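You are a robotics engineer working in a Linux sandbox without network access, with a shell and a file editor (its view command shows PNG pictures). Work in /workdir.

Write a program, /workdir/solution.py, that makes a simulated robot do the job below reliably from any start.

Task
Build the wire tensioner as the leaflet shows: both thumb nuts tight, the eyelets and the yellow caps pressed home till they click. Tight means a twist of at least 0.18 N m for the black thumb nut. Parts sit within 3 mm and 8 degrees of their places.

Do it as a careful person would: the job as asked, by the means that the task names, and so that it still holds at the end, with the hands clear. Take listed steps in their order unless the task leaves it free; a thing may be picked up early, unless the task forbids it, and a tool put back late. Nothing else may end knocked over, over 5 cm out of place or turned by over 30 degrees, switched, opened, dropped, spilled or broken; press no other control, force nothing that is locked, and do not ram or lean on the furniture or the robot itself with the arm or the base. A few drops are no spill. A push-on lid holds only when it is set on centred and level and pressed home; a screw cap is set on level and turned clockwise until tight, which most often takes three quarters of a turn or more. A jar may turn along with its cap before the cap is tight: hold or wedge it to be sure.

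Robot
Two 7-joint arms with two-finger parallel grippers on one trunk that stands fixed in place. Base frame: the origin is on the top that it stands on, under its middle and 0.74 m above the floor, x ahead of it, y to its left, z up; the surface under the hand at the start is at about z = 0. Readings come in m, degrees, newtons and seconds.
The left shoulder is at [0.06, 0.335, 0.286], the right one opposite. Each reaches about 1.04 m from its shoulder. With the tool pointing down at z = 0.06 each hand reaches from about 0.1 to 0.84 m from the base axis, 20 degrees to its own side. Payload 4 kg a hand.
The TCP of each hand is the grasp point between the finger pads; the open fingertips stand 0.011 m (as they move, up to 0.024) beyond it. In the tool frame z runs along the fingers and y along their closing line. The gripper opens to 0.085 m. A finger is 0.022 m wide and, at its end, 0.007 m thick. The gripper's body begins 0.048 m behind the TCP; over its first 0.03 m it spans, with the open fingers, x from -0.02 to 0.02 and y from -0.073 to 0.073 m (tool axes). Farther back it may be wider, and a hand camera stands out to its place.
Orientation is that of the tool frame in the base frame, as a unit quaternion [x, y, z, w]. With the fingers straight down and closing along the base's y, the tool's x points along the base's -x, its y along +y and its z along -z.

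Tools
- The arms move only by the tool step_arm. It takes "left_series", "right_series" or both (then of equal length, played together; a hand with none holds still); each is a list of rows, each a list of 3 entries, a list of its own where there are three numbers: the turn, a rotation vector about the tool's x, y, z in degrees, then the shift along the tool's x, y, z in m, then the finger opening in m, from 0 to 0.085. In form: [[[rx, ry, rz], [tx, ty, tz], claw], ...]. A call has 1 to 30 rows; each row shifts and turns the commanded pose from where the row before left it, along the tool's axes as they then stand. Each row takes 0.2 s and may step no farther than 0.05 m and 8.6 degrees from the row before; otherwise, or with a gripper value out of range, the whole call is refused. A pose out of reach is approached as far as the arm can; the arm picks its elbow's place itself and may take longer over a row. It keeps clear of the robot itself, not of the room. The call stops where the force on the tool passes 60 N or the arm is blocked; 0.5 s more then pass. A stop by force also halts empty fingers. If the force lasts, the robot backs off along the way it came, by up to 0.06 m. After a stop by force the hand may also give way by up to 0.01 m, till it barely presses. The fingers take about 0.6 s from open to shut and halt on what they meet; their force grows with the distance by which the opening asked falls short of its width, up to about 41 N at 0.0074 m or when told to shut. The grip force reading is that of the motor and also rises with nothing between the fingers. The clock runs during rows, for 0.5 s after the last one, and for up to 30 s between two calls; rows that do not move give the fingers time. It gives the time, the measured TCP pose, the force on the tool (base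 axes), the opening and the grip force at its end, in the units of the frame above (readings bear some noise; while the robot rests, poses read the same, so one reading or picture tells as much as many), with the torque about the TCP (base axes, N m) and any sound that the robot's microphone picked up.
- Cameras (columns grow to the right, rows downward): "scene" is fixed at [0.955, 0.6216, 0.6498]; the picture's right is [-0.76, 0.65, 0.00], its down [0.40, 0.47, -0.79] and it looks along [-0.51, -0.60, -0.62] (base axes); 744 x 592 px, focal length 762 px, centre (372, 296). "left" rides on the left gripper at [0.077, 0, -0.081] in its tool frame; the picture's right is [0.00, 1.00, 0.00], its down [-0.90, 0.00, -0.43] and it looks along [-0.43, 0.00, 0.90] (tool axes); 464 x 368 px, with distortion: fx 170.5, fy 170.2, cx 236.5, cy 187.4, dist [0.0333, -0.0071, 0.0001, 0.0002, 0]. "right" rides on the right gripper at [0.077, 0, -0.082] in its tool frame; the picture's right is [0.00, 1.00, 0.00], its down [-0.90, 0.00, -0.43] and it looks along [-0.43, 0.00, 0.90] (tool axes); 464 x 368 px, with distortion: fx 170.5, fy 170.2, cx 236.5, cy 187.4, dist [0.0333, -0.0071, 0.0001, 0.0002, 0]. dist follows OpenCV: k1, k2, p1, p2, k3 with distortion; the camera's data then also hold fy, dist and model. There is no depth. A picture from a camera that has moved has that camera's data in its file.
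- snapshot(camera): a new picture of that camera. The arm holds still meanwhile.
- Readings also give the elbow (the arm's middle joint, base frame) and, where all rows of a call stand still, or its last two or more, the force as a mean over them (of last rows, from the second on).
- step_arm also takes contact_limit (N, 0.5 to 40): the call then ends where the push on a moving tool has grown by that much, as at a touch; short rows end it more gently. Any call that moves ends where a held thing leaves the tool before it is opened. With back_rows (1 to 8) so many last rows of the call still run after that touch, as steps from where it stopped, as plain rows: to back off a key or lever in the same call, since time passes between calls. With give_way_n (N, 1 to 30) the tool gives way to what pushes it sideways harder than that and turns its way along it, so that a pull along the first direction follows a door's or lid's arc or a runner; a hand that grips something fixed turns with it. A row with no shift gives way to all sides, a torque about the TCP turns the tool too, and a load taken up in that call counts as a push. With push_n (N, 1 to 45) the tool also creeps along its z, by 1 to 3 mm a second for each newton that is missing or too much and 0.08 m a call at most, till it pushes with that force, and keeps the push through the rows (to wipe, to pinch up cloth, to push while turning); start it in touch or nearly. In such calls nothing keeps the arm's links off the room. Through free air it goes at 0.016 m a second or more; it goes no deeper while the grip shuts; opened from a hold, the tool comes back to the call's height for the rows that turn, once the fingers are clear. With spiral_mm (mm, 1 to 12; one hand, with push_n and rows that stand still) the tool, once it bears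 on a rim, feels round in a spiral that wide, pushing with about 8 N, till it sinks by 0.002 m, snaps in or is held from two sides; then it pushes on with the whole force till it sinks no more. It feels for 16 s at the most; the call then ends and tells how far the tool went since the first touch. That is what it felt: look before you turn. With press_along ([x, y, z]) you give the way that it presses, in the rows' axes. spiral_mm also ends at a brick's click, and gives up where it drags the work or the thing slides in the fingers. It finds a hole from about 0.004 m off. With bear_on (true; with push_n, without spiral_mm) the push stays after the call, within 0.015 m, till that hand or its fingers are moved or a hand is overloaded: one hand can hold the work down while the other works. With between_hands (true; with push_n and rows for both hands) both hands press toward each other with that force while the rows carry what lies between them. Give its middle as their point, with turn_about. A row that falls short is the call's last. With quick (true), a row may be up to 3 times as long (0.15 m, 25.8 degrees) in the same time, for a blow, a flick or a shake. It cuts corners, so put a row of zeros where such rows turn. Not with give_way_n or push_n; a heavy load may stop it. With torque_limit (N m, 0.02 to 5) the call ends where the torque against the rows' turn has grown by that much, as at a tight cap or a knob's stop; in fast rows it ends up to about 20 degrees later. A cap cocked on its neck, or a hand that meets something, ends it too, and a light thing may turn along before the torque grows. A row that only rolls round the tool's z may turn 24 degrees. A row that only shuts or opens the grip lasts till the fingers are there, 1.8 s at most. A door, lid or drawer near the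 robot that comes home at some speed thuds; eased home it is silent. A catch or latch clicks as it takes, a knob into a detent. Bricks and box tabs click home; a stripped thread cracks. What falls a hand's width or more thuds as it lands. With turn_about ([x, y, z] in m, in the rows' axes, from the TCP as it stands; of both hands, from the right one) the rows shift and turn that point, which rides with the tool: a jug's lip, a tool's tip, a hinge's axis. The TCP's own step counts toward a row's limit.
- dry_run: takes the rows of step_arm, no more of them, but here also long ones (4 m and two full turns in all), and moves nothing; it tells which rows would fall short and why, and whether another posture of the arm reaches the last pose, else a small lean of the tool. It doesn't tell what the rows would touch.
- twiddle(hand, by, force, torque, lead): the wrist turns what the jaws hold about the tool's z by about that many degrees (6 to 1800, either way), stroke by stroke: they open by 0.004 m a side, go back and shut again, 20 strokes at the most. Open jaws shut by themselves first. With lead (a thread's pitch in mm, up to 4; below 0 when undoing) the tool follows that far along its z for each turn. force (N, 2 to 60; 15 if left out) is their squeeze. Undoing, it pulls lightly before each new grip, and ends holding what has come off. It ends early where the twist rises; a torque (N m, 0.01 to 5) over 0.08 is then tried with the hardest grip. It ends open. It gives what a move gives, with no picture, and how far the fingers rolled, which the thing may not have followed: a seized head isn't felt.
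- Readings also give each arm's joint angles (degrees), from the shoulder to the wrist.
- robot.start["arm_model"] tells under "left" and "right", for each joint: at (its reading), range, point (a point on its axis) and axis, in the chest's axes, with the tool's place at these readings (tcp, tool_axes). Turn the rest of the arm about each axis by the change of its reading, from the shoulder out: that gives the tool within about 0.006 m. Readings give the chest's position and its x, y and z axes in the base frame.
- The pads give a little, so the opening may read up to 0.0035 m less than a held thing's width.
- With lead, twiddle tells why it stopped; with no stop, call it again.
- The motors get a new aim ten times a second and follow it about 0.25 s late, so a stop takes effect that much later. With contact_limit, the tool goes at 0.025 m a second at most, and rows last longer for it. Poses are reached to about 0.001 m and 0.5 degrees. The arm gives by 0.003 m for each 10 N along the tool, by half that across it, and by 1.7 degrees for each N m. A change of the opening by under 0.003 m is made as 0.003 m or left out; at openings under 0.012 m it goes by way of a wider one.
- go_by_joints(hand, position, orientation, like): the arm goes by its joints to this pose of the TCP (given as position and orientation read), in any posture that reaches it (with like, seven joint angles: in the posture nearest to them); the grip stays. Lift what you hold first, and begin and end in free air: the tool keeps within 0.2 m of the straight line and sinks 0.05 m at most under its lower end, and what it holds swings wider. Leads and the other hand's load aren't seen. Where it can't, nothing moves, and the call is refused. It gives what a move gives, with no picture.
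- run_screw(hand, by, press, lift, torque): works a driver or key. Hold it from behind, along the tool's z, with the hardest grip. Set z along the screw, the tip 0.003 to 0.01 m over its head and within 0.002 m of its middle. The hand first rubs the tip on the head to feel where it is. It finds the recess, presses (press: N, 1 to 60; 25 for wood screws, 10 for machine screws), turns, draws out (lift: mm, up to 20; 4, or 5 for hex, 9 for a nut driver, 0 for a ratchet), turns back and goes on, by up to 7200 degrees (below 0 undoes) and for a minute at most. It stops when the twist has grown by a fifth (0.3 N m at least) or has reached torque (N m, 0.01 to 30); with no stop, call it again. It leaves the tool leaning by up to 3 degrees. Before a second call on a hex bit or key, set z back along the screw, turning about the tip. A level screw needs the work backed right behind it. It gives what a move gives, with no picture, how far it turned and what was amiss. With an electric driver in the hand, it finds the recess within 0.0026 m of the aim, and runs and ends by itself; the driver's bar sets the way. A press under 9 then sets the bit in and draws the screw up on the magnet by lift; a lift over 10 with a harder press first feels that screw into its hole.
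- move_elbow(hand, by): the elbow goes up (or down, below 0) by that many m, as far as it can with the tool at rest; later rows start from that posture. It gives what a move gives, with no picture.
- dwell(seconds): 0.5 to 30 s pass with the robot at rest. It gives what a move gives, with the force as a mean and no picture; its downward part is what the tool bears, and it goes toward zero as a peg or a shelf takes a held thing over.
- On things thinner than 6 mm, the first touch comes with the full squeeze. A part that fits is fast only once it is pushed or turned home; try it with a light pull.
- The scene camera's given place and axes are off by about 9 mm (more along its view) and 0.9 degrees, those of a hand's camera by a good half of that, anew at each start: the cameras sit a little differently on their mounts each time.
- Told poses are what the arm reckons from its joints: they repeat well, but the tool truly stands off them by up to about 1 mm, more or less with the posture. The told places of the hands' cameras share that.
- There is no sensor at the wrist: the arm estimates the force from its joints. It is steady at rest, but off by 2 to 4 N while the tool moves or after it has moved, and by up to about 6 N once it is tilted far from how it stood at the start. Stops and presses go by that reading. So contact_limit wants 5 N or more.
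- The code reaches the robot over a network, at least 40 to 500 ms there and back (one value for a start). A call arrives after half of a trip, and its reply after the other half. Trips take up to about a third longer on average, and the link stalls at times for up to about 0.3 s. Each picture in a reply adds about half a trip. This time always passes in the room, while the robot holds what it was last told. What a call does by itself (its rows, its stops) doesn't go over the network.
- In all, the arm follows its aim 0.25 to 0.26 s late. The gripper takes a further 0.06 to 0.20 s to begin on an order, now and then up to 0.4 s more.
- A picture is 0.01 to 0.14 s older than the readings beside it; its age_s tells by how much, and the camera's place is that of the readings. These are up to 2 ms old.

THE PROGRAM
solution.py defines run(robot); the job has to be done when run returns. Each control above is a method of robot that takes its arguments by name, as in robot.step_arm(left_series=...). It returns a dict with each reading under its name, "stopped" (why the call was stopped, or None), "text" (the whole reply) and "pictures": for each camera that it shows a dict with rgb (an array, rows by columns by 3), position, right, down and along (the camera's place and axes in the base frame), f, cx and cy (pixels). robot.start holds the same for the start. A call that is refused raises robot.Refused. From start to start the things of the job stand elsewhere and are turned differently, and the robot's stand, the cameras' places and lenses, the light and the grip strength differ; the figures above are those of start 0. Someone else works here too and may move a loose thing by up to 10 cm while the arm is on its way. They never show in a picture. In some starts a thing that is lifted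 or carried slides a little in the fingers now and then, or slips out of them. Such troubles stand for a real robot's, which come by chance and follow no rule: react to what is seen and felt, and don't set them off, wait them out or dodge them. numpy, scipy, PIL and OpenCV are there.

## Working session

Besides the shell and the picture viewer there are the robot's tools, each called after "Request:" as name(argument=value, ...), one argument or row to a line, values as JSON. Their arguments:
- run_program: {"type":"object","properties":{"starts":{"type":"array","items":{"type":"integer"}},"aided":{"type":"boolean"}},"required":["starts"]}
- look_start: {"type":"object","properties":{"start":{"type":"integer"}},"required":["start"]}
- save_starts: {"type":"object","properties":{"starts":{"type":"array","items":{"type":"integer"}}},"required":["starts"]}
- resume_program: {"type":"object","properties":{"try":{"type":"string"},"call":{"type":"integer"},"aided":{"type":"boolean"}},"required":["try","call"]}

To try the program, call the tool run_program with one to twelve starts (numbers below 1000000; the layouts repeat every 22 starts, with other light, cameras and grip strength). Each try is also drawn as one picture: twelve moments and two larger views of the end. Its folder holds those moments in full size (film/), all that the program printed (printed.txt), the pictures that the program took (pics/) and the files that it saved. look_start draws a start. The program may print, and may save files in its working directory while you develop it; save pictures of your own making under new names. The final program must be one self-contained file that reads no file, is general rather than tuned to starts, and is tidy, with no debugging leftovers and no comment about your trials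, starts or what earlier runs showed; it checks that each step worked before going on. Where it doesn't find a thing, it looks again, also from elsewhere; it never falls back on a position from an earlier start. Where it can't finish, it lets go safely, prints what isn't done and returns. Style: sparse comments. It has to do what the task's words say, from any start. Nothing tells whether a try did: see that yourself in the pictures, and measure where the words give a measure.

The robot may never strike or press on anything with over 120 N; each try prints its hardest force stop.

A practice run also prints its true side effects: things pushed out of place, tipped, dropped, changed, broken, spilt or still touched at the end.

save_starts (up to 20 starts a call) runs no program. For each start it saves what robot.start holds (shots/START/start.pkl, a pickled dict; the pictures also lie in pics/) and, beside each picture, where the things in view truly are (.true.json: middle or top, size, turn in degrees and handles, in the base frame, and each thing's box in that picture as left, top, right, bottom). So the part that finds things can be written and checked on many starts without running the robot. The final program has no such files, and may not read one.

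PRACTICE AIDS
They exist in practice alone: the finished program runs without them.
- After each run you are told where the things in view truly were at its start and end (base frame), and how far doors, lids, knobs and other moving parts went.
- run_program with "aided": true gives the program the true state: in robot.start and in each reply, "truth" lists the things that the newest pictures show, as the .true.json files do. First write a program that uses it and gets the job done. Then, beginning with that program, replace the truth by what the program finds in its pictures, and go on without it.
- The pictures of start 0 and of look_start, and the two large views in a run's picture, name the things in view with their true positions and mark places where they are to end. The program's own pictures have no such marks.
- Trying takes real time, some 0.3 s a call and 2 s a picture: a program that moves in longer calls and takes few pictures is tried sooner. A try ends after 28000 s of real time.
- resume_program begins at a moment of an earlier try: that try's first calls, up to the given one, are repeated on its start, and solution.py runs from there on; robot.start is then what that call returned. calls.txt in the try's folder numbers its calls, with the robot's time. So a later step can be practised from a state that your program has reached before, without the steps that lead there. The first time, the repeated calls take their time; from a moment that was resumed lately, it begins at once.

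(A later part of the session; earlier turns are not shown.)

```bash
cd /workdir && cat src/a_geometry.py src/b_vision.py
```

```text
"""Builds the wire tensioner: finds the plate and the parts with the cameras and fits them in the leaflet's order."""
from collections import Counter
from contextlib import suppress
from copy import copy
from dataclasses import dataclass, field, replace
from itertools import chain as concatenated, product

import cv2
import numpy as np
from numpy.linalg import inv, norm
from scipy.linalg import block_diag
from scipy.ndimage import binary_fill_holes
from scipy.spatial import Delaunay
from scipy.spatial.transform import Rotation

MM = 1e-3
cv2.setNumThreads(1)


class Retry(Exception):
    """An attempt went wrong in a way that a fresh one may mend."""


# ---------------------------------------------------------------- frames and solids

def frame(x=0., y=0., z=0., yaw=0., pitch=0., roll=0.):
    x, y, z, yaw, pitch, roll = np.broadcast_arrays(x, y, z, yaw, pitch, roll)
    angles = np.stack([yaw, pitch, roll], -1).reshape(-1, 3)
    T = np.tile(np.eye(4), x.shape + (1, 1))
    T[..., :3, :3] = Rotation.from_euler('ZYX', angles, degrees=True).as_matrix().reshape(x.shape + (3, 3))
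    T[..., :3, 3] = np.stack([x, y, z], -1)
    return T


def frame_from(position, axes):
    T = frame(*position)
    T[:3, :3] = Rotation.from_matrix(np.transpose(axes)).as_matrix()
    return T


def tool_frame(x, y, z, heading, tilt):
    """Fingers down, camera toward `heading`; a positive `tilt` swings the fingers that way."""
    return frame(x, y, z, heading, -np.asarray(tilt), 180.)


def nudge(twist):
    T = np.eye(4)
    T[:3, :3], T[:3, 3] = cv2.Rodrigues(np.asarray(twist[3:], float))[0], twist[:3]
    return T


def raised(T, dz):
    T = T.copy()
    T[..., 2, 3] += dz
    return T


def carry(T, points):
    return points @ np.swapaxes(T[..., :3, :3], -1, -2) + T[..., None, :3, 3]


def turn(A, B):
    """Rotation vector from A to B in A's axes, in degrees."""
    return Rotation.from_matrix(np.swapaxes(A[..., :3, :3], -1, -2) @ B[..., :3, :3]).as_rotvec(degrees=True)


def gap(A, B):
    return norm(A[..., :3, 3] - B[..., :3, 3], axis=-1)


def between(A, B, share):
    return A @ nudge(np.r_[(inv(A) @ B)[:3, 3], np.radians(turn(A, B))] * share)


def yaw_of(T):
    return np.degrees(np.arctan2(T[..., 1, 0], T[..., 0, 0]))


def grid(*axes):
    return [a.ravel() for a in np.meshgrid(*axes)]


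def block(x, y, length, width, bottom, top):
    """Prisms are (x, y, half length, half width, corner radius, bottom, top); given in mm."""
    return np.array([x, y, length / 2, width / 2, 0, bottom, top]) * MM


def cylinder(x, y, radius, bottom, top):
    return np.array([x, y, 0, 0, radius, bottom, top]) * MM


def distance(prism, points):
    x, y, half_length, half_width, radius, bottom, top = prism.astype(points.dtype)
    a, b = abs(points[..., 0] - x) - half_length, abs(points[..., 1] - y) - half_width
    side = np.sqrt(np.maximum(a, 0) ** 2 + np.maximum(b, 0) ** 2) + np.minimum(np.maximum(a, b), 0) - radius
    end = np.maximum(bottom - points[..., 2], points[..., 2] - top)
    return np.sqrt(np.maximum(side, 0) ** 2 + np.maximum(end, 0) ** 2) + np.minimum(np.maximum(side, end), 0)


def distance_to(solids, points):
    """Distance of each point from the nearest of the solids, each (pose, prisms, margin)."""
    flat = points.reshape(-1, 3).astype(np.float32)
    nearest = np.ones(len(flat), np.float32)
    for pose, prisms, margin in solids:
        local = np.asfortranarray(carry(inv(pose).astype(np.float32), flat))
        for prism in prisms:
            nearest = np.minimum(nearest, distance(prism, local) - np.float32(margin))
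    return nearest.reshape(points.shape[:-1])


def rim(prism, tone, count=32):
    """Samples of a prism's top edge: point, outward normal, height of the side, colour step inward."""
    x, y, half_length, half_width, radius, bottom, top = prism
    if radius:
        angle = np.arange(count) * 2 * np.pi / count
        normals = np.c_[np.cos(angle), np.sin(angle)]
        points = radius * normals
    else:
        points, normals = [], []
        for normal in np.array([(1, 0), (0, 1), (-1, 0), (0, -1)]):
            half = np.array([half_length, half_width])
            along = normal[::-1] * half
            n = max(2, round(count * norm(along) / half.sum() / 2))
            points += [normal * half + along * t for t in np.linspace(-1, 1, n + 2)[1:-1]]
            normals += [normal] * n
    ones = np.ones((len(points), 1))
    return np.c_[np.add(points, (x, y)), top * ones, normals, 0 * ones, (top - bottom) * ones, ones * tone]


def ring(x, y, radius, height, tone, count=32):
    return rim(cylinder(x, y, radius, height, height), tone, count)


def corners(prisms):
    points = []
    for x, y, half_length, half_width, radius, bottom, top in prisms:
        flat = ring(0, 0, radius / MM, 0, LIGHT, 24)[:, :2] if radius else np.c_[tuple(grid([-1, 1], [-1, 1]))] * (half_length, half_width)
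        points += [np.c_[flat + (x, y), np.full(len(flat), z)] for z in (bottom, top)]
    return np.vstack(points)


def silhouette(prisms, tone, count=32):
    edges = []
    for prism in prisms:
        edge = rim(prism, tone, count)
        beside = edge[:, :3] + (edge[:, 3:6] - (0, 0, 1)) * .3 * MM
        edges.append(edge[np.all([distance(other, beside) > 0 for other in prisms], axis=0)])
    return np.vstack(edges)


# ---------------------------------------------------------------- grips

def tip_length(opening):
    """How far the fingertips stand beyond the TCP."""
    return np.sqrt(.057 ** 2 - (opening / 2 - .006) ** 2) - .033


@dataclass
class Grip:
    """The tool's pose in a part's frame, the width between the fingers there, and how the part is put down."""
    pose: np.ndarray
    width: float
    penalty: float
    rest: np.ndarray = field(default_factory=frame)

    @property
    def opening(self):
        return self.width + 13 * MM


def grips(width, tilts=(0,), headings=(0,), x=0., floor=1.7, penalty=0.):
    """Grips round the upright line through `x`, the pads' lowest corner at `floor`; given in mm."""
    found = []
    for heading, tilt in zip(*grid(headings, tilts)):
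        sine, cosine = np.sin(np.radians(tilt)), np.cos(np.radians(tilt))
        tips = frame(x * MM, yaw=heading) @ tool_frame(13 * MM * sine * cosine, 0, (floor + 11 * abs(sine)) * MM, 0, tilt)
        found.append(Grip(tips @ frame(z=-tip_length(width * MM)), width * MM, penalty + (tilt / 50) ** 2))
    return found


def pushes(top):
    """Shut fingertips flat on a part's top, or, where the hand has to lean, their lowest edge on its middle."""
    leaning = [grips(1, [tilt], x=x, floor=top, penalty=10.)[0] for tilt, x in ((-20, -6.2), (20, 6.2), (35, 2.9))]
    return grips(1, floor=top) + leaning


def righting_grips(kind, pose):
    """Grips on a part that lies askew. Turning the hand about their closing line stands it up, or nearly;
    where that can't be done at once, it is first put down on its side in a free place."""
    leans = np.arange(-100, 101, 10)
    leans = leans[(abs(leans) < min(10 + 12 * kind.width * MM / kind.height, 45)) | (abs(leans) >= 80) & (pose[2, 2] < .3)]
    tilt, depth, side, lean = grid(range(-180, 180, 10), (-2, 0, 2, 4, 7), range(-12, 13, 3), leans)
    tips, hull = tool_frame(0, 0, 0, 0, tilt) @ frame(side * MM, 0, depth * MM), corners(kind.prisms)
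    upward = np.degrees(np.arctan2(pose[2, 1], pose[2, 0]))
    pinches = [(frame(x * MM, 0, (bottom + top) / 2 * MM, heading + upward * kind.is_round), top - bottom, width, 0)
               for x, bottom, top, heading, width in kind.pinches]
    if abs(pose[2, 2]) < .5:
        by_faces = frame(z=kind.height / 2, yaw=upward if kind.is_round else 90 * round(upward / 90), pitch=90) @ frame(yaw=90)
        pinches.append((by_faces, kind.width, kind.height / MM, 9))
    found = {}
    for (n, (pinch, length, width, dislike)), back in product(enumerate(pinches), (0, 180)):
        pinch = pinch @ frame(yaw=back)
        line = carry(inv(tips), np.linspace(-.5, .5, 15)[:, None] * (0, 0, length * MM)) / MM
        held = ((abs(line[..., 0]) < 11) & (line[..., 2] < 0)).mean(1)
        rests = frame(yaw=yaw_of(pinch), pitch=lean) @ frame_from((0, 0, 0), pinch[:3, :3])
        rests = raised(rests, -carry(rests, hull)[..., 2].min(1))
        taken, put = pose @ pinch @ tips, rests @ pinch @ tips
        spare = taken[:, 2, 3] - 11 * MM * abs(taken[:, 2, 0]) - carry(pose, hull)[:, 2].min()
        hover = np.maximum(1.7 * MM - put[:, 2, 3] + 11 * MM * abs(put[:, 2, 0]), 0)
        able = ((held * length > 4.5) & (spare > 1.5 * MM) & (hover < 5 * MM) & (taken[:, 2, 2] < -.55)
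                & (put[:, 2, 2] < -.55) & (put[:, 2, 0] > -.55))
        penalty = (dislike + 3 * (1 - held) + np.minimum((lean / 20) ** 2, 8 + abs(abs(lean) - 90) / 10) + hover / MM / 2
                   + 1.5 * put[:, 2, 0] ** 2 + 6 * taken[:, 2, 1] ** 2)
        for i in sorted(np.flatnonzero(able), key=lambda i: -penalty[i]):
            tool = pinch @ tips[i] @ frame(z=-tip_length(width * MM))
            found[n, back, tilt[i], depth[i]] = Grip(tool, width * MM, penalty[i], raised(rests[i], hover[i]))
    return list(found.values())


# ---------------------------------------------------------------- the parts (mm), each lying on z = 0

ON_GROUND, LIGHT, STEEL, DARK = (1, -.7, -.3), (1, 0, 0), (1, -.4, -.2), (-.7, -.3, 0)
BLUE_ON_GREEN, WHITE_ON_BLUE, WHITE_ON_RED = (0, -1, 1), (.6, .4, 0), (0, .5, .5)
TILTS = (-30, -15, 0, 15, 25, 35, 45, 55)


@dataclass
class Kind:
    """`turns` leave the part looking the same; it is fitted in a `fitting` grip and may be moved in a `moving` one.
    To tell how it lies: the `body` that shows its colour, and dark or steel `marks` (x, z, the side they face).
    `pinches` (x, bottom, top, heading, width) are upright lines across which it can be held however it lies."""
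    colour: str
    length: float
    width: float
    prisms: list
    outline: np.ndarray
    turns: np.ndarray
    fitting: list
    moving: list
    body: list
    marks: list
    pinches: list
    reversible: bool

    @property
    def height(self):
        return self.prisms[0][6]

    @property
    def is_round(self):
        return self.length == self.width


def bore(x, top):
    return [(x, 0, -1), (x, top, 1)]


def round_kind(colour, diameter, height, tone, floor=1.7, hub=0):
    prisms = [cylinder(0, 0, diameter / 2, hub, height)] + [cylinder(0, 0, 7, 0, hub)] * bool(hub)
    moving = grips(diameter, TILTS, floor=floor) + grips(diameter, headings=(0, 180), x=6.5, floor=floor, penalty=1.)
    return Kind(colour, diameter, diameter, prisms, ring(0, 0, diameter / 2, height, tone), frame(yaw=np.arange(0, 360, 15)),
                grips(diameter, floor=floor), moving, prisms, bore(0, height), [(0, hub, height, 0, diameter)], not hub)


def eyelet_kind():
    prisms = [block(-4, 0, 32, 22, .5, 12.5), block(16, 0, 8, 11, 4, 9)]
    outline = np.vstack([silhouette(prisms[:1], ON_GROUND), silhouette(prisms, ON_GROUND, 10)[-6:],
                         ring(-10, 0, 7, 13, WHITE_ON_RED, 16)])
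    # The fingers point toward the tongue, so that a quarter turn brings it down with the hand still above the plate.
    fitting = (grips(22, (45, 50, 55, 58), x=-4, penalty=-1.) + grips(22, (-30, -35, -40), [180], x=-6))
    moving = (grips(22, TILTS, (0, 180), x=-4) + grips(40, TILTS, (90, 270), penalty=.5)
              + grips(22, (0, 15), (0, 180), x=-4, floor=9, penalty=2.5))
    return Kind('red', 32, 22, prisms, outline, frame(z=np.array([0, 13 * MM]), roll=[0, 180]), fitting, moving,
                prisms[:1], bore(-14.5, 13) + bore(-5.5, 13) + [(18, 6.5, 0)], [(-4, 0, 13, 0, 22), (0, 3, 10, 90, 40)], True)


def lever_kind():
    body = [block(1, 0, 85, 16, 0, 8), cylinder(-41.5, 0, 10, 0, 10), cylinder(LEVER_PIN, 0, 8, 0, 11)]
    outline = np.vstack([silhouette(body, ON_GROUND, 28), ring(-41.5, 0, 3.5, 10, DARK, 12),
                         ring(-11.5, 0, 3.2, 8, DARK, 12)])
    moving = [grip for x in (-17, 0, 20) for grip in grips(16, TILTS, (0, 180), x=x, penalty=abs(x) / 100)]
    moving += grips(6, TILTS, range(0, 360, 30), x=LEVER_PIN, floor=13.5, penalty=2.)
    marks = bore(-41.5, 10) + bore(-11.5, 8) + [(LEVER_PIN, z, 0) for z in (20, 28)]
    pinches = [(x, 0, 8, 0, 16) for x in (-17, 0, 20)] + [(LEVER_PIN, 19, 32, 90, 6)]
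    return Kind('orange', 103, 16, body + [cylinder(LEVER_PIN, 0, 3, 0, 32)], outline, frame()[None],
                grips(16, headings=(0, 180), x=-18), moving, body, marks, pinches, False)


LEVER_PIN, THREAD_PITCH = 43.5, 1.
KINDS = {
    'eyelet': eyelet_kind(),
    'disc': replace(round_kind('plain', 36, 8, STEEL), body=[cylinder(0, 0, 18, 7, 8)]),
    'pad': round_kind('plain', 36, 10, LIGHT, floor=2.5),
    'wheel': round_kind('plain', 56, 16, LIGHT),
    'nut': round_kind('plain', 26, 16, ON_GROUND, hub=7),
    'lever': lever_kind(),
    'pulley': round_kind('pink', 32, 12, LIGHT),
    'cap': replace(round_kind('yellow', 16, 14, LIGHT), marks=[(0, 0, -1)], reversible=False),
}
LOOKALIKE, CLICKING = ('disc', 'pad'), ('eyelet', 'cap')

PLATE_TOP = 12 * MM
POST_A, POST_B, POST_C, PIVOT, STOP_PIN = (-75, -35), (-12, 30), (30, -42), (62, 45), (79.2, 20.4)
PLATE = [block(0, 0, 300, 150, 0, 12), cylinder(*POST_A, 3, 0, 58.5), cylinder(*POST_B, 5, 0, 38.5),
         cylinder(*POST_C, 3, 0, 34), cylinder(*PIVOT, 3, 0, 30), cylinder(*STOP_PIN, 2.5, 0, 20)]
LABELS = [block(-95, 58, 85, 14.3, 12, 12), block(-132, -60, 16.3, 10.6, 12, 12), block(108, 66, 22.6, 10.6, 12, 12)]
PLATE_OUTLINE = np.vstack([rim(PLATE[0], BLUE_ON_GREEN, 120)]
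                          + [rim(label, WHITE_ON_BLUE, n) for label, n in zip(LABELS, (36, 12, 12))])

LEAFLET_WIDTH, LEAFLET_DEPTH, LEAFLET_FACE, LEAFLET_SLOPE = 420, 193, 323, 55


@dataclass(eq=False)
class Step:
    """`seat` is the part's final pose on the plate or the lever; it meets its post `entry` above that
    and comes to rest `rest` above it, before it is pressed or screwed home."""
    name: str
    kind: str
    seat: np.ndarray
    entry: float
    rest: float = 0.
    on_lever: bool = False


def on_post(name, kind, post, bottom, tip, rest=0., on_lever=False):
    return Step(name, kind, frame(post[0] * MM, post[1] * MM, bottom * MM), (tip - bottom) * MM, rest * MM, on_lever)


def in_slot(name, x, y):
    return Step(name, 'eyelet', frame((x - 6.5) * MM, y * MM, 23 * MM, pitch=90), 9 * MM, 4 * MM)


LEVER_SEAT = frame(PIVOT[0] * MM, PIVOT[1] * MM, PLATE_TOP, -55) @ frame(41.5 * MM)
STEPS = [
    in_slot('eyelet in the IN slot', -132, -35),
    in_slot('eyelet in the OUT slot', 132, 50),
    on_post('lower steel disc', 'disc', POST_A, 14, 58.5),
    on_post('lower pad', 'pad', POST_A, 22, 58.5),
    on_post('upper pad', 'pad', POST_A, 32, 58.5),
    on_post('upper steel disc', 'disc', POST_A, 42, 58.5),
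    on_post('tension wheel', 'wheel', POST_B, 14, 38.5),
    on_post('thumb nut over the discs', 'nut', POST_A, 50, 58.5, 6),
    on_post('thumb nut over the wheel', 'nut', POST_B, 30, 38.5, 6),
< truncated lines 344-500 >
...e = 0
        for layer, (_, points, _) in zip(maps, layers):
            for i, j in (points @ frame(yaw=yaw)[:2, :2].T / cell).round().astype(int) + pad:
                score = score + layer[j:j + len(ys), i:i + len(xs)]
        k = score.argmax()
        if score.flat[k] > best_score:
            best_score, best_pose = score.flat[k], frame(x[k], y[k], 0, yaw)
    return best_pose, best_score / sum(len(points) for _, points, _ in layers)


def patch(xs, ys):
    return np.c_[tuple(grid(xs, ys))] * MM


ON_PLATE = patch(np.linspace(-138, 138, 10), np.linspace(-63, 63, 5))
OFF_PLATE = np.vstack([patch(np.linspace(-140, 140, 10), [-88, 88]), patch([-163, 163], np.linspace(-65, 65, 5))])


def find_plate(views):
    """The plate's rough pose, up to half a turn, or None."""
    layers = [(PLATE_TOP, ON_PLATE, lambda green, blue: np.sign(blue - green)),
              (PLATE_TOP, OFF_PLATE, lambda green, blue: np.sign(green - blue))]
    pose, score = best_match(views, lambda view: (view.green, view.blue), layers, np.arange(0, 180, 3))
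    return pose if score > .25 else None


def plate_has_left(view, plate):
    def showing(mask, points, height=PLATE_TOP):
        points = carry(plate, np.c_[points, np.full(len(points), height)])
        values, seen = view.read(mask, points)
        return values & seen & (norm(points - view.eye, axis=1) < min(.45, 2.5 * view.eye[2]))

    right = showing(view.blue, ON_PLATE).sum() + showing(view.green, OFF_PLATE).sum()
    wrong = showing(view.green, ON_PLATE).sum() + (showing(view.blue, OFF_PLATE) & showing(view.blue, OFF_PLATE, 0)).sum()
    return wrong > 3 + .06 * right


def find_leaflet(views):
    """The middle of the stand's front edge, x pointing to its back, or None. No ray through its face
    can have reached the table, and the table shows in front of it and on both sides."""
    def tests(view):
        blue = cv2.blur(view.blue.astype(np.float32), (25, 25))
        light = view.image[..., 2] > 90
        paper = cv2.blur((view.plain & light).astype(np.float32), (25, 25))
        return view.green | view.blue & (paper < .03), light & (paper > .1) & (blue > .02)

    half, slope = LEAFLET_WIDTH / 2, np.radians(LEAFLET_SLOPE)
    across = np.linspace(12 - half, half - 12, 12)
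    layers = [(0., patch([-12, -30], across), lambda free, printed: np.sign(free) - .3)]
    for up in (12, 60, 140, 220):
        back, height = up * np.cos(slope), round(up * np.sin(slope)) * MM
        layers += [(height, patch([back], across), lambda free, printed: np.where(free, -2, np.sign(printed))),
                   (height, patch([back - 8, back + 8], [-half - 14, half + 14]), lambda free, printed: np.sign(free))]
    pose, score = best_match(views, tests, layers, np.arange(0, 360, 4))
    if score < .3:
        return None
    foot = rim(block(20, 0, 40, LEAFLET_WIDTH, 0, 0), LIGHT, 120)
    foot[:, 2] = foot[:, 0] * np.tan(slope)
    near = [view for view in views if gap(view.pose, pose) < .7]
    return fit(near, foot[foot[:, 3] <= 0], pose, (10, 6, 3, 2))[0] if near else pose


@dataclass(eq=False)
class Thing:
    """A loose part, or with no kind anything else that lies on the table. Till it is `checked`, it may lie any way up."""
    kind: str
    colour: str
    pose: np.ndarray
    prisms: list
    seen_from: float
    whiteness: float
    support: float = 0.
    felt: bool = False
    checked: bool = False
    askew: bool = False
    doubt: int = 0

    @property
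    def middle(self):
        return carry(self.pose, np.array([[0, 0, self.prisms[0][6] / 2]]))[0]

    @property
    def solid(self):
        return self.pose, self.prisms, 0

    @property
    def is_raised(self):
        return self.pose[2, 3] > PLATE_TOP / 3

    def distrust(self):
        self.checked, self.doubt = False, self.doubt + 1

    def covers(self, other):
        inside = distance_to([self.solid], raised(other.pose, 4 * MM)[:3, 3]) < 0
        alike = self.colour == other.colour
        reach = .75 * KINDS[other.kind].length if alike and other.kind and other.colour != 'plain' else 0
        return gap(self.pose, other.pose) < max(16, reach) * MM or inside and alike

    def merge(self, new):
        """Keeps the better of two sightings."""
        if self.kind and not new.kind:
            better = new.seen_from < min(.8 * self.seen_from, .25)
        else:
            better = new.seen_from < max(1.15 * self.seen_from, .3) or new.kind and not self.kind
        if better and not self.askew:
            self.checked &= bool(self.kind)
            if not (self.felt and new.kind in LOOKALIKE):
                self.kind, self.prisms = new.kind, new.prisms
            self.colour, self.pose, self.seen_from, self.support = new.colour, new.pose, new.seen_from, new.support
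        self.whiteness = min(self.whiteness, new.whiteness)
        return self


def colour_of(pixels):
    r, g, b = np.moveaxis(pixels, -1, 0)
    hue = (g - b) / np.maximum(r - b, 1)
    return np.select([hue > .62, hue > .22, g < .55 * r], ['yellow', 'orange', 'red'], 'pink')


def match(view, name, place, whiteness):
    """The part whose outline fits best about a place, or None. A pad passes for a disc."""
    kind, found = KINDS[name], []
    if name == 'pad' or kind.colour == 'plain' and (whiteness > .42 if name == 'nut' else whiteness < .28):
        return None
    for yaw in [-yaw_of(place)] if kind.is_round else range(0, 360, 30 if name == 'eyelet' else 90):
        start = place @ frame(yaw=yaw) @ frame(4 * MM * (name == 'eyelet'))
        pose, support = fit([view], kind.outline, start, (4, 3, 2, 1.5), (0, 1) if kind.is_round else (0, 1, 5))
        if support > (.5 if kind.colour == 'plain' else .15) and gap(pose, start) < 12 * MM:
            found.append(Thing(name, kind.colour, pose, kind.prisms, gap(place, view.pose), whiteness, support))
    return best_of(found)


def best_of(things):
    return max(filter(None, things), key=lambda thing: thing.support, default=None)


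def identify(view, colour, whiteness, contour, ground):
    """The thing that a blob shows, by the outline that fits it best."""
    (x, y), sides, angle = cv2.minAreaRect(np.float32(view.on_plane(contour, ground + 6 * MM)[:, :2] / MM))
    pose = frame(x * MM, y * MM, ground, angle)
    away = gap(pose, view.pose)
    if away > .75 or view.eye[2] < .4 * away:
        return None
    blur = 3 * away / view.focal[0] / MM
    slant = abs((view.eye - pose[:3, 3]) @ pose[:3, :2]) / view.eye[2]
    found = []
    for name, kind in KINDS.items():
        spread = blur + norm(slant) * kind.height / MM
        if (kind.colour == colour and .7 * kind.length - blur < max(sides) < 1.25 * kind.length + spread
                and .7 * kind.width - blur < min(sides) < 1.3 * kind.width + spread):
            found.append(match(view, name, pose, whiteness))
    if min(sides) > 10 + blur and max(sides) < 190:
        box = block(0, 0, *np.maximum(sides - 12 * slant, 10), 0, 22 if max(sides) > 70 else 14)
        found.append(Thing(None, colour, pose, [box], away, whiteness))
    return best_of(found)


def sight(view, ground_at, known=()):
    """All things that stand out whole against the table or the plate, once the known solids are cut away."""
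    rest = shrunk(~np.any([view.shape(prisms, pose) for pose, prisms, _ in known], axis=0), 5) if known else True
    things = []
    for mask, is_warm in ((view.warm & rest, True), (view.plain & shrunk(~view.warm, 3) & rest, False)):
        contours, tree = cv2.findContours(mask.astype(np.uint8), cv2.RETR_CCOMP, cv2.CHAIN_APPROX_NONE)
        for contour, links in zip(contours, tree[0] if contours else ()):
            if links[3] >= 0 or not 8 <= len(contour) < 900 or not view.shows(contour).all():
                continue
            blob = cv2.drawContours(np.zeros(mask.shape, np.uint8), [contour], 0, 1, -1) > 0
            ground = ground_at(view.on_plane(contour.mean(0), PLATE_TOP)[0])
            if (view.ground if ground else view.green)[shrunk(~blob, 5) > shrunk(~blob, 11)].mean() < (.3 if known else .4):
                continue
            hull = cv2.fillConvexPoly(np.zeros(mask.shape, np.uint8), cv2.convexHull(contour), 1) > 0
            if not is_warm and (view.warm[hull].mean() > .35 or view.is_glare(blob)):
                continue
            pixels = view.image[blob & mask]
            chroma = pixels[:, 0] - pixels[:, 1:].min(1)
            colour = str(colour_of(pixels[chroma >= np.median(chroma)].mean(0))) if is_warm else 'plain'
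            things.append(identify(view, colour, view.whiteness(blob & mask), contour, ground))
    return list(filter(None, things))


def seek(view, name, ground_at):
    """Parts of one kind near the camera, also where they touch other things or lie on them."""
    name = 'disc' if name in LOOKALIKE else name
    kind, span = KINDS[name], np.arange(-250, 250) * MM
    x, y = grid(span, span)
    points = np.c_[x, y, 0 * x] + (*view.eye[:2], kind.height + 6 * MM)
    family = view.plain if kind.colour == 'plain' else view.warm
    mask = family if kind.colour == 'plain' else family & (colour_of(view.image) == kind.colour)
    flat = binary_fill_holes(np.all(view.read(mask, points), axis=0).reshape(len(span), -1))
    cores = cv2.distanceTransform(flat.astype(np.uint8), cv2.DIST_L2, 5) > .38 * kind.width
    things = []
    for contour in cv2.findContours(cores.astype(np.uint8), cv2.RETR_EXTERNAL, cv2.CHAIN_APPROX_NONE)[0]:
        middle, sides, angle = cv2.minAreaRect(contour)
        if min(sides) > .6 * kind.width:
            continue
        pixel = view.project(points[0] + np.r_[middle, 0] * MM)
        ground, best = ground_at(view.on_plane(pixel, PLATE_TOP)[0]), None
        for z in ground + np.array([0, 6, 12, 18]) * MM:
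            place = frame(*view.on_plane(pixel, z + kind.height)[0, :2], z, angle)
            shape = view.shape(kind.prisms, place)
            thing = family[shape].mean() > .5 and match(view, name, place, view.whiteness(shape))
            if thing and thing.support > (best.support + .2 if best else .45):
                best = None if kind.colour == 'plain' and view.is_glare(shape) else thing
        things.append(best)
    return list(filter(None, things))


def blurred(image, sigma):
    return cv2.GaussianBlur(np.float32(image), (0, 0), sigma)


def sample(image, pixels):
    return cv2.remap(image, np.float32(pixels), None, cv2.INTER_LINEAR, borderMode=cv2.BORDER_REPLICATE)


def cues(view, name):
    """For each pixel: how far it is outside the areas of a part's colour, and whether it looks like a mark."""
    colour, red = KINDS[name].colour, view.image[..., 0]
    if colour == 'plain':
        white = view.image.max(2) / view.white
        body = view.plain & (white < .42 if name == 'nut' else white > .28 * (name != 'wheel'))
    else:
        body = view.warm & (colour_of(view.image) == colour)
    body = binary_fill_holes(body)
    inside, outside = shrunk(body, 3), shrunk(~body, 5)
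    own, other = (norm(view.image - blurred(view.image * mask[..., None], 2) / (blurred(mask, 2)[..., None] + 1e-6), axis=2)
                  for mask in (inside, outside))
    body = binary_fill_holes(shrunk(body, 5) | ~outside & (own < other)).astype(np.uint8)
    away = cv2.distanceTransform(1 - body, cv2.DIST_L2, 5) - cv2.distanceTransform(body, cv2.DIST_L2, 5) + body
    marked = (red < .72 * cv2.morphologyEx(red, cv2.MORPH_CLOSE, np.ones((15, 15)))) | view.plain & (colour != 'plain')
    return blurred(away.clip(-50, 50) - (.5 if colour == 'plain' else 1), .7), blurred(2. * marked - 1, 1)


def contours(view, points, directions):
    """Twice as many pixels as directions on the convex contour of each set of points."""
    pixels = view.project(points)
    outer = np.take_along_axis(pixels, (directions @ pixels.swapaxes(1, 2)).argmax(2)[..., None], 1).repeat(2, 1)
    return (outer + np.roll(outer, -1, 1)) / 2


def lie_of(views, name, place, clearance):
    """How a part lies near a place, any way up: of many poses tried and refined, the one that best matches its contour
    and marks, with a liking for level ones. Also gives the share of the contour that was found."""
    kind, random = KINDS[name], np.random.default_rng(0)
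    whole = corners(kind.prisms)
    centre = (whole.min(0) + whole.max(0)) / 2
    x, z, faces = np.transpose(kind.marks)
    whole, body, marks = whole - centre, corners(kind.body) - centre, np.c_[x, 0 * x, z] * MM - centre
    maps, directions = [cues(view, name) for view in views], ring(0, 0, 1, 0, LIGHT, 48)[:, 3:5]
    # The unknowns of a pose: its shift in mm, and a slight one of each picture.
    moves = np.vstack([(view.project(place + MM * np.eye(3)) - view.project(place[None])).T for view in views])
    moves = np.c_[moves, np.eye(len(moves))]
    terms, stiffness = block_diag(*[directions] * len(views)) @ moves, np.diag([.1] * 3 + [10] * len(moves))
    poses = frame(*(place + random.normal(0, (4 + kind.length / 10) * MM, (4000, 3))).T)
    poses[:, :3, :3] = Rotation.random(len(poses), random).as_matrix()
    poses = raised(poses, -clearance(carry(poses, whole)).min(1) / 2)
    for spread in (12, 8, 5, 3, 2, 1, 0):
        outlines = [contours(view, carry(poses, body), directions[::2]) for view in views]
        state, scale = np.zeros((len(poses), len(stiffness), 1)), 1 + spread / 5
        for _ in range(4):
            shifts = (moves @ state).reshape(len(poses), -1, 1, 2).swapaxes(0, 1)
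            errors = np.hstack([sample(away, outline + shift) for (away, _), outline, shift in zip(maps, outlines, shifts)])
            weights = 1 / (1 + (errors / scale / np.where(errors > 0, 2, .8)) ** 2)
            pull = terms.T * weights[:, None]
            state -= np.linalg.solve(pull @ terms + stiffness, pull @ errors[..., None] + stiffness @ state)
        costs = ((errors ** 2 * weights).sum(1) + 10 * (state[:, 3:] ** 2).sum((1, 2))) / len(terms) / scale ** 2
        for view, (_, marked), shift in zip(views, maps, shifts):
            facing = (poses[:, :3, 2] @ (view.eye - place) / norm(view.eye - place))[:, None] * faces
            seen = np.where(faces, np.clip(3 * facing - .9, 0, 1), .5) * sample(marked, view.project(carry(poses, marks)) + shift)
            costs -= .35 * seen.sum(1) / len(views) / np.sqrt(len(marks))
        poses[:, :3, 3] += state[:, :3, 0] * MM
        up = abs(poses[:, 2, :3])
        level = np.maximum(up[:, 2], norm(up[:, :2], axis=1) if kind.is_round else up[:, :2].max(1))
        costs += .15 * np.minimum(np.arccos(level.clip(0, 1)) / .26, 1) / scale
        costs += .1 * np.maximum(-clearance(carry(poses, whole)).min(1) / MM - 2, 0)
        order = np.argsort(costs)[:40]
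        best, support = poses[order[0]], (abs(errors[order[0]]) < 1).mean()
        poses = poses[order].repeat(12, 0) @ frame(0, 0, 0, *random.normal(0, spread, (3, 480)) * (np.arange(480) % 12 > 0))
    return best @ frame(roll=180 * (kind.reversible and best[2, 2] < 0)) @ frame(*-centre), support
```

```bash
cd /workdir && sed -n 335,351p src/a_geometry.py; sed -n 1,150p src/b_vision.py
```

```text
    in_slot('eyelet in the IN slot', -132, -35),
    in_slot('eyelet in the OUT slot', 132, 50),
    on_post('lower steel disc', 'disc', POST_A, 14, 58.5),
    on_post('lower pad', 'pad', POST_A, 22, 58.5),
    on_post('upper pad', 'pad', POST_A, 32, 58.5),
    on_post('upper steel disc', 'disc', POST_A, 42, 58.5),
    on_post('tension wheel', 'wheel', POST_B, 14, 38.5),
    on_post('thumb nut over the discs', 'nut', POST_A, 50, 58.5, 6),
    on_post('thumb nut over the wheel', 'nut', POST_B, 30, 38.5, 6),
    Step('dancer arm', 'lever', LEVER_SEAT, 18 * MM),
    on_post('pulley on the plate', 'pulley', POST_C, 14, 34),
    on_post('pulley on the dancer arm', 'pulley', (LEVER_PIN, 0), 11, 32, on_lever=True),
    on_post('cap over the plate pulley', 'cap', POST_C, 26, 34, 1.6),
    on_post('cap on the pivot', 'cap', PIVOT, 22, 30, 1.6),
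    on_post('cap on the dancer arm', 'cap', (LEVER_PIN, 0), 23, 32, 1.6, on_lever=True),
]

# ---------------------------------------------------------------- vision

def shrunk(mask, size):
    return cv2.erode(mask.astype(np.uint8), np.ones((size, size), np.uint8)) > 0


class View:
    """One picture with its camera, sorted into table, plate, coloured things and black, grey or white ones.
    `mount` corrects the camera's told place."""

    def __init__(self, picture, mount=None):
        self.image = np.asarray(picture['rgb'], np.float32)
        self.told = frame_from(picture['position'], [picture['right'], picture['down'], picture['along']])
        self.focal = np.array([picture['f'], picture.get('fy', picture['f'])])
        self.centre = np.array([picture['cx'], picture['cy']])
        self.lens = np.array(picture.get('dist', np.zeros(5)), float)
        self.size = np.array(self.image.shape[1::-1])
        self.remount(np.zeros(6) if mount is None else mount)
        r, g, b = cv2.split(cv2.GaussianBlur(self.image, (0, 0), .6))
        tinted = .8 * np.maximum(g, b) - r > 8
        self.green, self.blue = tinted & (g > b), tinted & (b > 1.2 * g)
        self.ground = self.green | self.blue
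        self.warm = ~tinted & ((r - g > .12 * r + 8) | (g - b > .35 * g + 15) | (r - g > 18) & (b > g + 4))
        self.plain = ~tinted & ~self.warm
        self.white = min(255, 1.7 * np.median(g[self.green])) if self.green.any() else 238.

    def remount(self, mount):
        self.mount, self.pose = mount, self.told @ nudge(mount)
        self.eye = self.pose[:3, 3]

    def project(self, points, pose=None):
        local = carry(inv(self.pose if pose is None else pose), points)
        x, y = np.moveaxis(local[..., :2] / np.maximum(local[..., 2:], 1e-6), -1, 0)
        k1, k2, p1, p2 = self.lens[:4]
        r2 = x * x + y * y
        radial = 1 + k1 * r2 + k2 * r2 * r2
        bent = np.stack([x * radial + 2 * p1 * x * y + p2 * (r2 + 2 * x * x),
                         y * radial + p1 * (r2 + 2 * y * y) + 2 * p2 * x * y], -1)
        return np.where(r2[..., None] < 4.5, bent * self.focal + self.centre, -1e4)

    def shows(self, pixels, border=2):
        return ((pixels > border) & (pixels < self.size - 1 - border)).all(-1)

    def on_plane(self, pixels, z):
        matrix = np.array([[self.focal[0], 0, self.centre[0]], [0, self.focal[1], self.centre[1]], [0, 0, 1]])
        flat = cv2.undistortPoints(np.asarray(pixels, float).reshape(-1, 1, 2), matrix, self.lens)[:, 0]
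        rays = np.c_[flat, np.ones(len(flat))] @ self.pose[:3, :3].T
        return self.eye + rays * (z - self.eye[2]) / np.minimum(rays[:, 2:], -1e-3)

    def read(self, image, points):
        """The image's values where the points appear, and whether they do."""
        pixels = self.project(points)
        column, row = np.clip(pixels.round().astype(int), 0, self.size - 1).T
        return image[row, column], self.shows(pixels)

    def shape(self, prisms, pose):
        """The pixels that a part covers."""
        shape = np.zeros(self.ground.shape, np.uint8)
        for prism in prisms:
            top = rim(prism, LIGHT)[:, :3]
            pixels = self.project(carry(pose, np.vstack([top, top - (0, 0, prism[6] - prism[5])])))
            cv2.fillConvexPoly(shape, cv2.convexHull(pixels.round().astype(np.int32)), 1)
        return shape > 0

    def margin(self, kind, pose):
        """The pixels just inside the contour of a part."""
        shape = self.shape(kind.prisms, pose)
        return (shrunk(shape, 5) > shrunk(shape, 17)) & shrunk(self.plain if kind.colour == 'plain' else self.warm, 5)

    def is_glare(self, blob):
        """Whether a blob fades into the green round it, as a lamp's reflection on the floor does."""
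        pale = self.image[..., 0] / (self.image[..., 1] + 1)
        near, wide = (pale[(shrunk(~blob, 5) & self.green) > shrunk(~blob, size)] for size in (11, 25))
        return len(near) > 0 and np.median(near) - np.percentile(wide, 20) > .055

    def whiteness(self, mask):
        return np.percentile(self.image[mask][:, 0], 70) / self.white

    def edges(self, outline, pose, reach, any_tone=False):
        """For each outline sample in view: its point, the edge found across it, the edge's normal, a weight."""
        normals = outline[:, 3:6] @ pose[:3, :3].T
        facing = ((self.eye - carry(pose, outline[:, :3])) * normals).sum(1) > 0
        local = outline[:, :3] - np.outer(facing * outline[:, 6], (0, 0, 1))
        points = carry(pose, local)
        pixels = self.project(points)
        along = self.project(points + 1e-4 * np.cross(pose[:3, 2], normals)) - pixels
        across = along[:, ::-1] * (1, -1) / (norm(along, axis=1, keepdims=True) + 1e-12)
        across *= np.sign(((self.project(points + 1e-4 * normals) - pixels) * across).sum(1, keepdims=True))
        offsets = np.arange(-reach - 1.5, reach + 1.51, .25)
        lines = (pixels[:, None] + offsets[:, None] * across[:, None]).astype(np.float32)
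        profile = cv2.remap(self.image, lines[..., 0], lines[..., 1], cv2.INTER_CUBIC)
        steps = profile[:, :-8] - profile[:, 8:]
        steps = norm(steps, axis=2) if any_tone else (steps * outline[:, None, 7:]).sum(2)
        peak = steps.argmax(1)
        inner = np.clip(peak, 2, steps.shape[1] - 3)
        before, at, after = (steps[np.arange(len(steps)), inner + k] for k in (-2, 0, 2))
        offset = offsets[4:-4][inner] + .25 * (before - after) / np.minimum(before - 2 * at + after, -1e-6)
        weight = (peak == inner) * (at > 14) * np.where(facing & (outline[:, 6] > 0), .5, 1.)
        seen = self.shows(pixels, reach + 2)
        return local[seen], (pixels + offset[:, None] * across)[seen], across[seen], weight[seen]


def fit(views, outline, pose, reaches, free=(0, 1, 5), play=0., any_tone=False):
    """Slides and turns `pose` in its own plane till the outline lies on the pictures' edges; with `play`, up to 1, the
    camera gives on its mount. Returns the pose, the share of the outline that was found there, and that mount."""
    free = list(free) + (list(range(6, 12)) if play else [])
    views, mount, state = [copy(view) for view in views], views[0].mount, np.zeros(12)
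    stiffness = np.repeat([30, 3, 150 / (play or 1), 80 / (play or 1)], 3)[free] ** 2

    def misfit(values):
        placed = pose @ nudge(values[:6])
        if play:
            for view in views:
                view.remount(mount + values[6:])
        return np.concatenate([((view.project(carry(placed, points)) - found) * across).sum(1)
                               for view, (points, found, across, _) in zip(views, edges)])

    for reach in reaches:
        edges = [view.edges(outline, pose @ nudge(state[:6]), reach, any_tone) for view in views]
        weight = np.concatenate([edge[3] for edge in edges])
        errors = misfit(state)
        slopes = np.array([(misfit(state + 1e-5 * np.eye(12)[k]) - errors) / 1e-5 for k in free])
        change = np.zeros(len(free))
        for _ in range(6):
            pull = slopes * weight / (1 + ((errors + change @ slopes) / max(.3, reach / 3 - .3)) ** 2)
            change = -np.linalg.solve(pull @ slopes.T + np.diag(stiffness), pull @ errors + stiffness * state[free])
        state[free] += change
        errors = misfit(state)
    support = ((weight > 0) & (abs(errors) < .7)).sum() / max(len(weight), len(outline) / 2)
    return (pose @ nudge(state[:6]), support) + ((views[0].mount,) if play else ())


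def best_match(views, tests, layers, turns):
    """Tries a flat pose everywhere on the table. `tests` gives two masks of a view; a layer is (height, points,
    evidence), where `evidence` turns the numbers of views that pass each test at a place into a score."""
    cell, pad = 8 * MM, 48
    xs, ys = np.arange(-.4, 1.4, cell), np.arange(-.9, .9, cell)
    x, y = grid(xs, ys)
    counts = {height: np.zeros((2, len(x)), np.float32) for height, _, _ in layers}
    for view in views:
        masks = np.dstack(tests(view))
        for height in counts:
            values, seen = view.read(masks, np.c_[x, y, np.full(len(x), height)])
            counts[height] += values.T * seen
    maps = [np.pad(evidence(*counts[height]).astype(np.float32).reshape(len(ys), -1), pad)
            for height, _, evidence in layers]
    best_score, best_pose = -np.inf, None
    for yaw in turns:
        score = 0
        for layer, (_, points, _) in zip(maps, layers):
```

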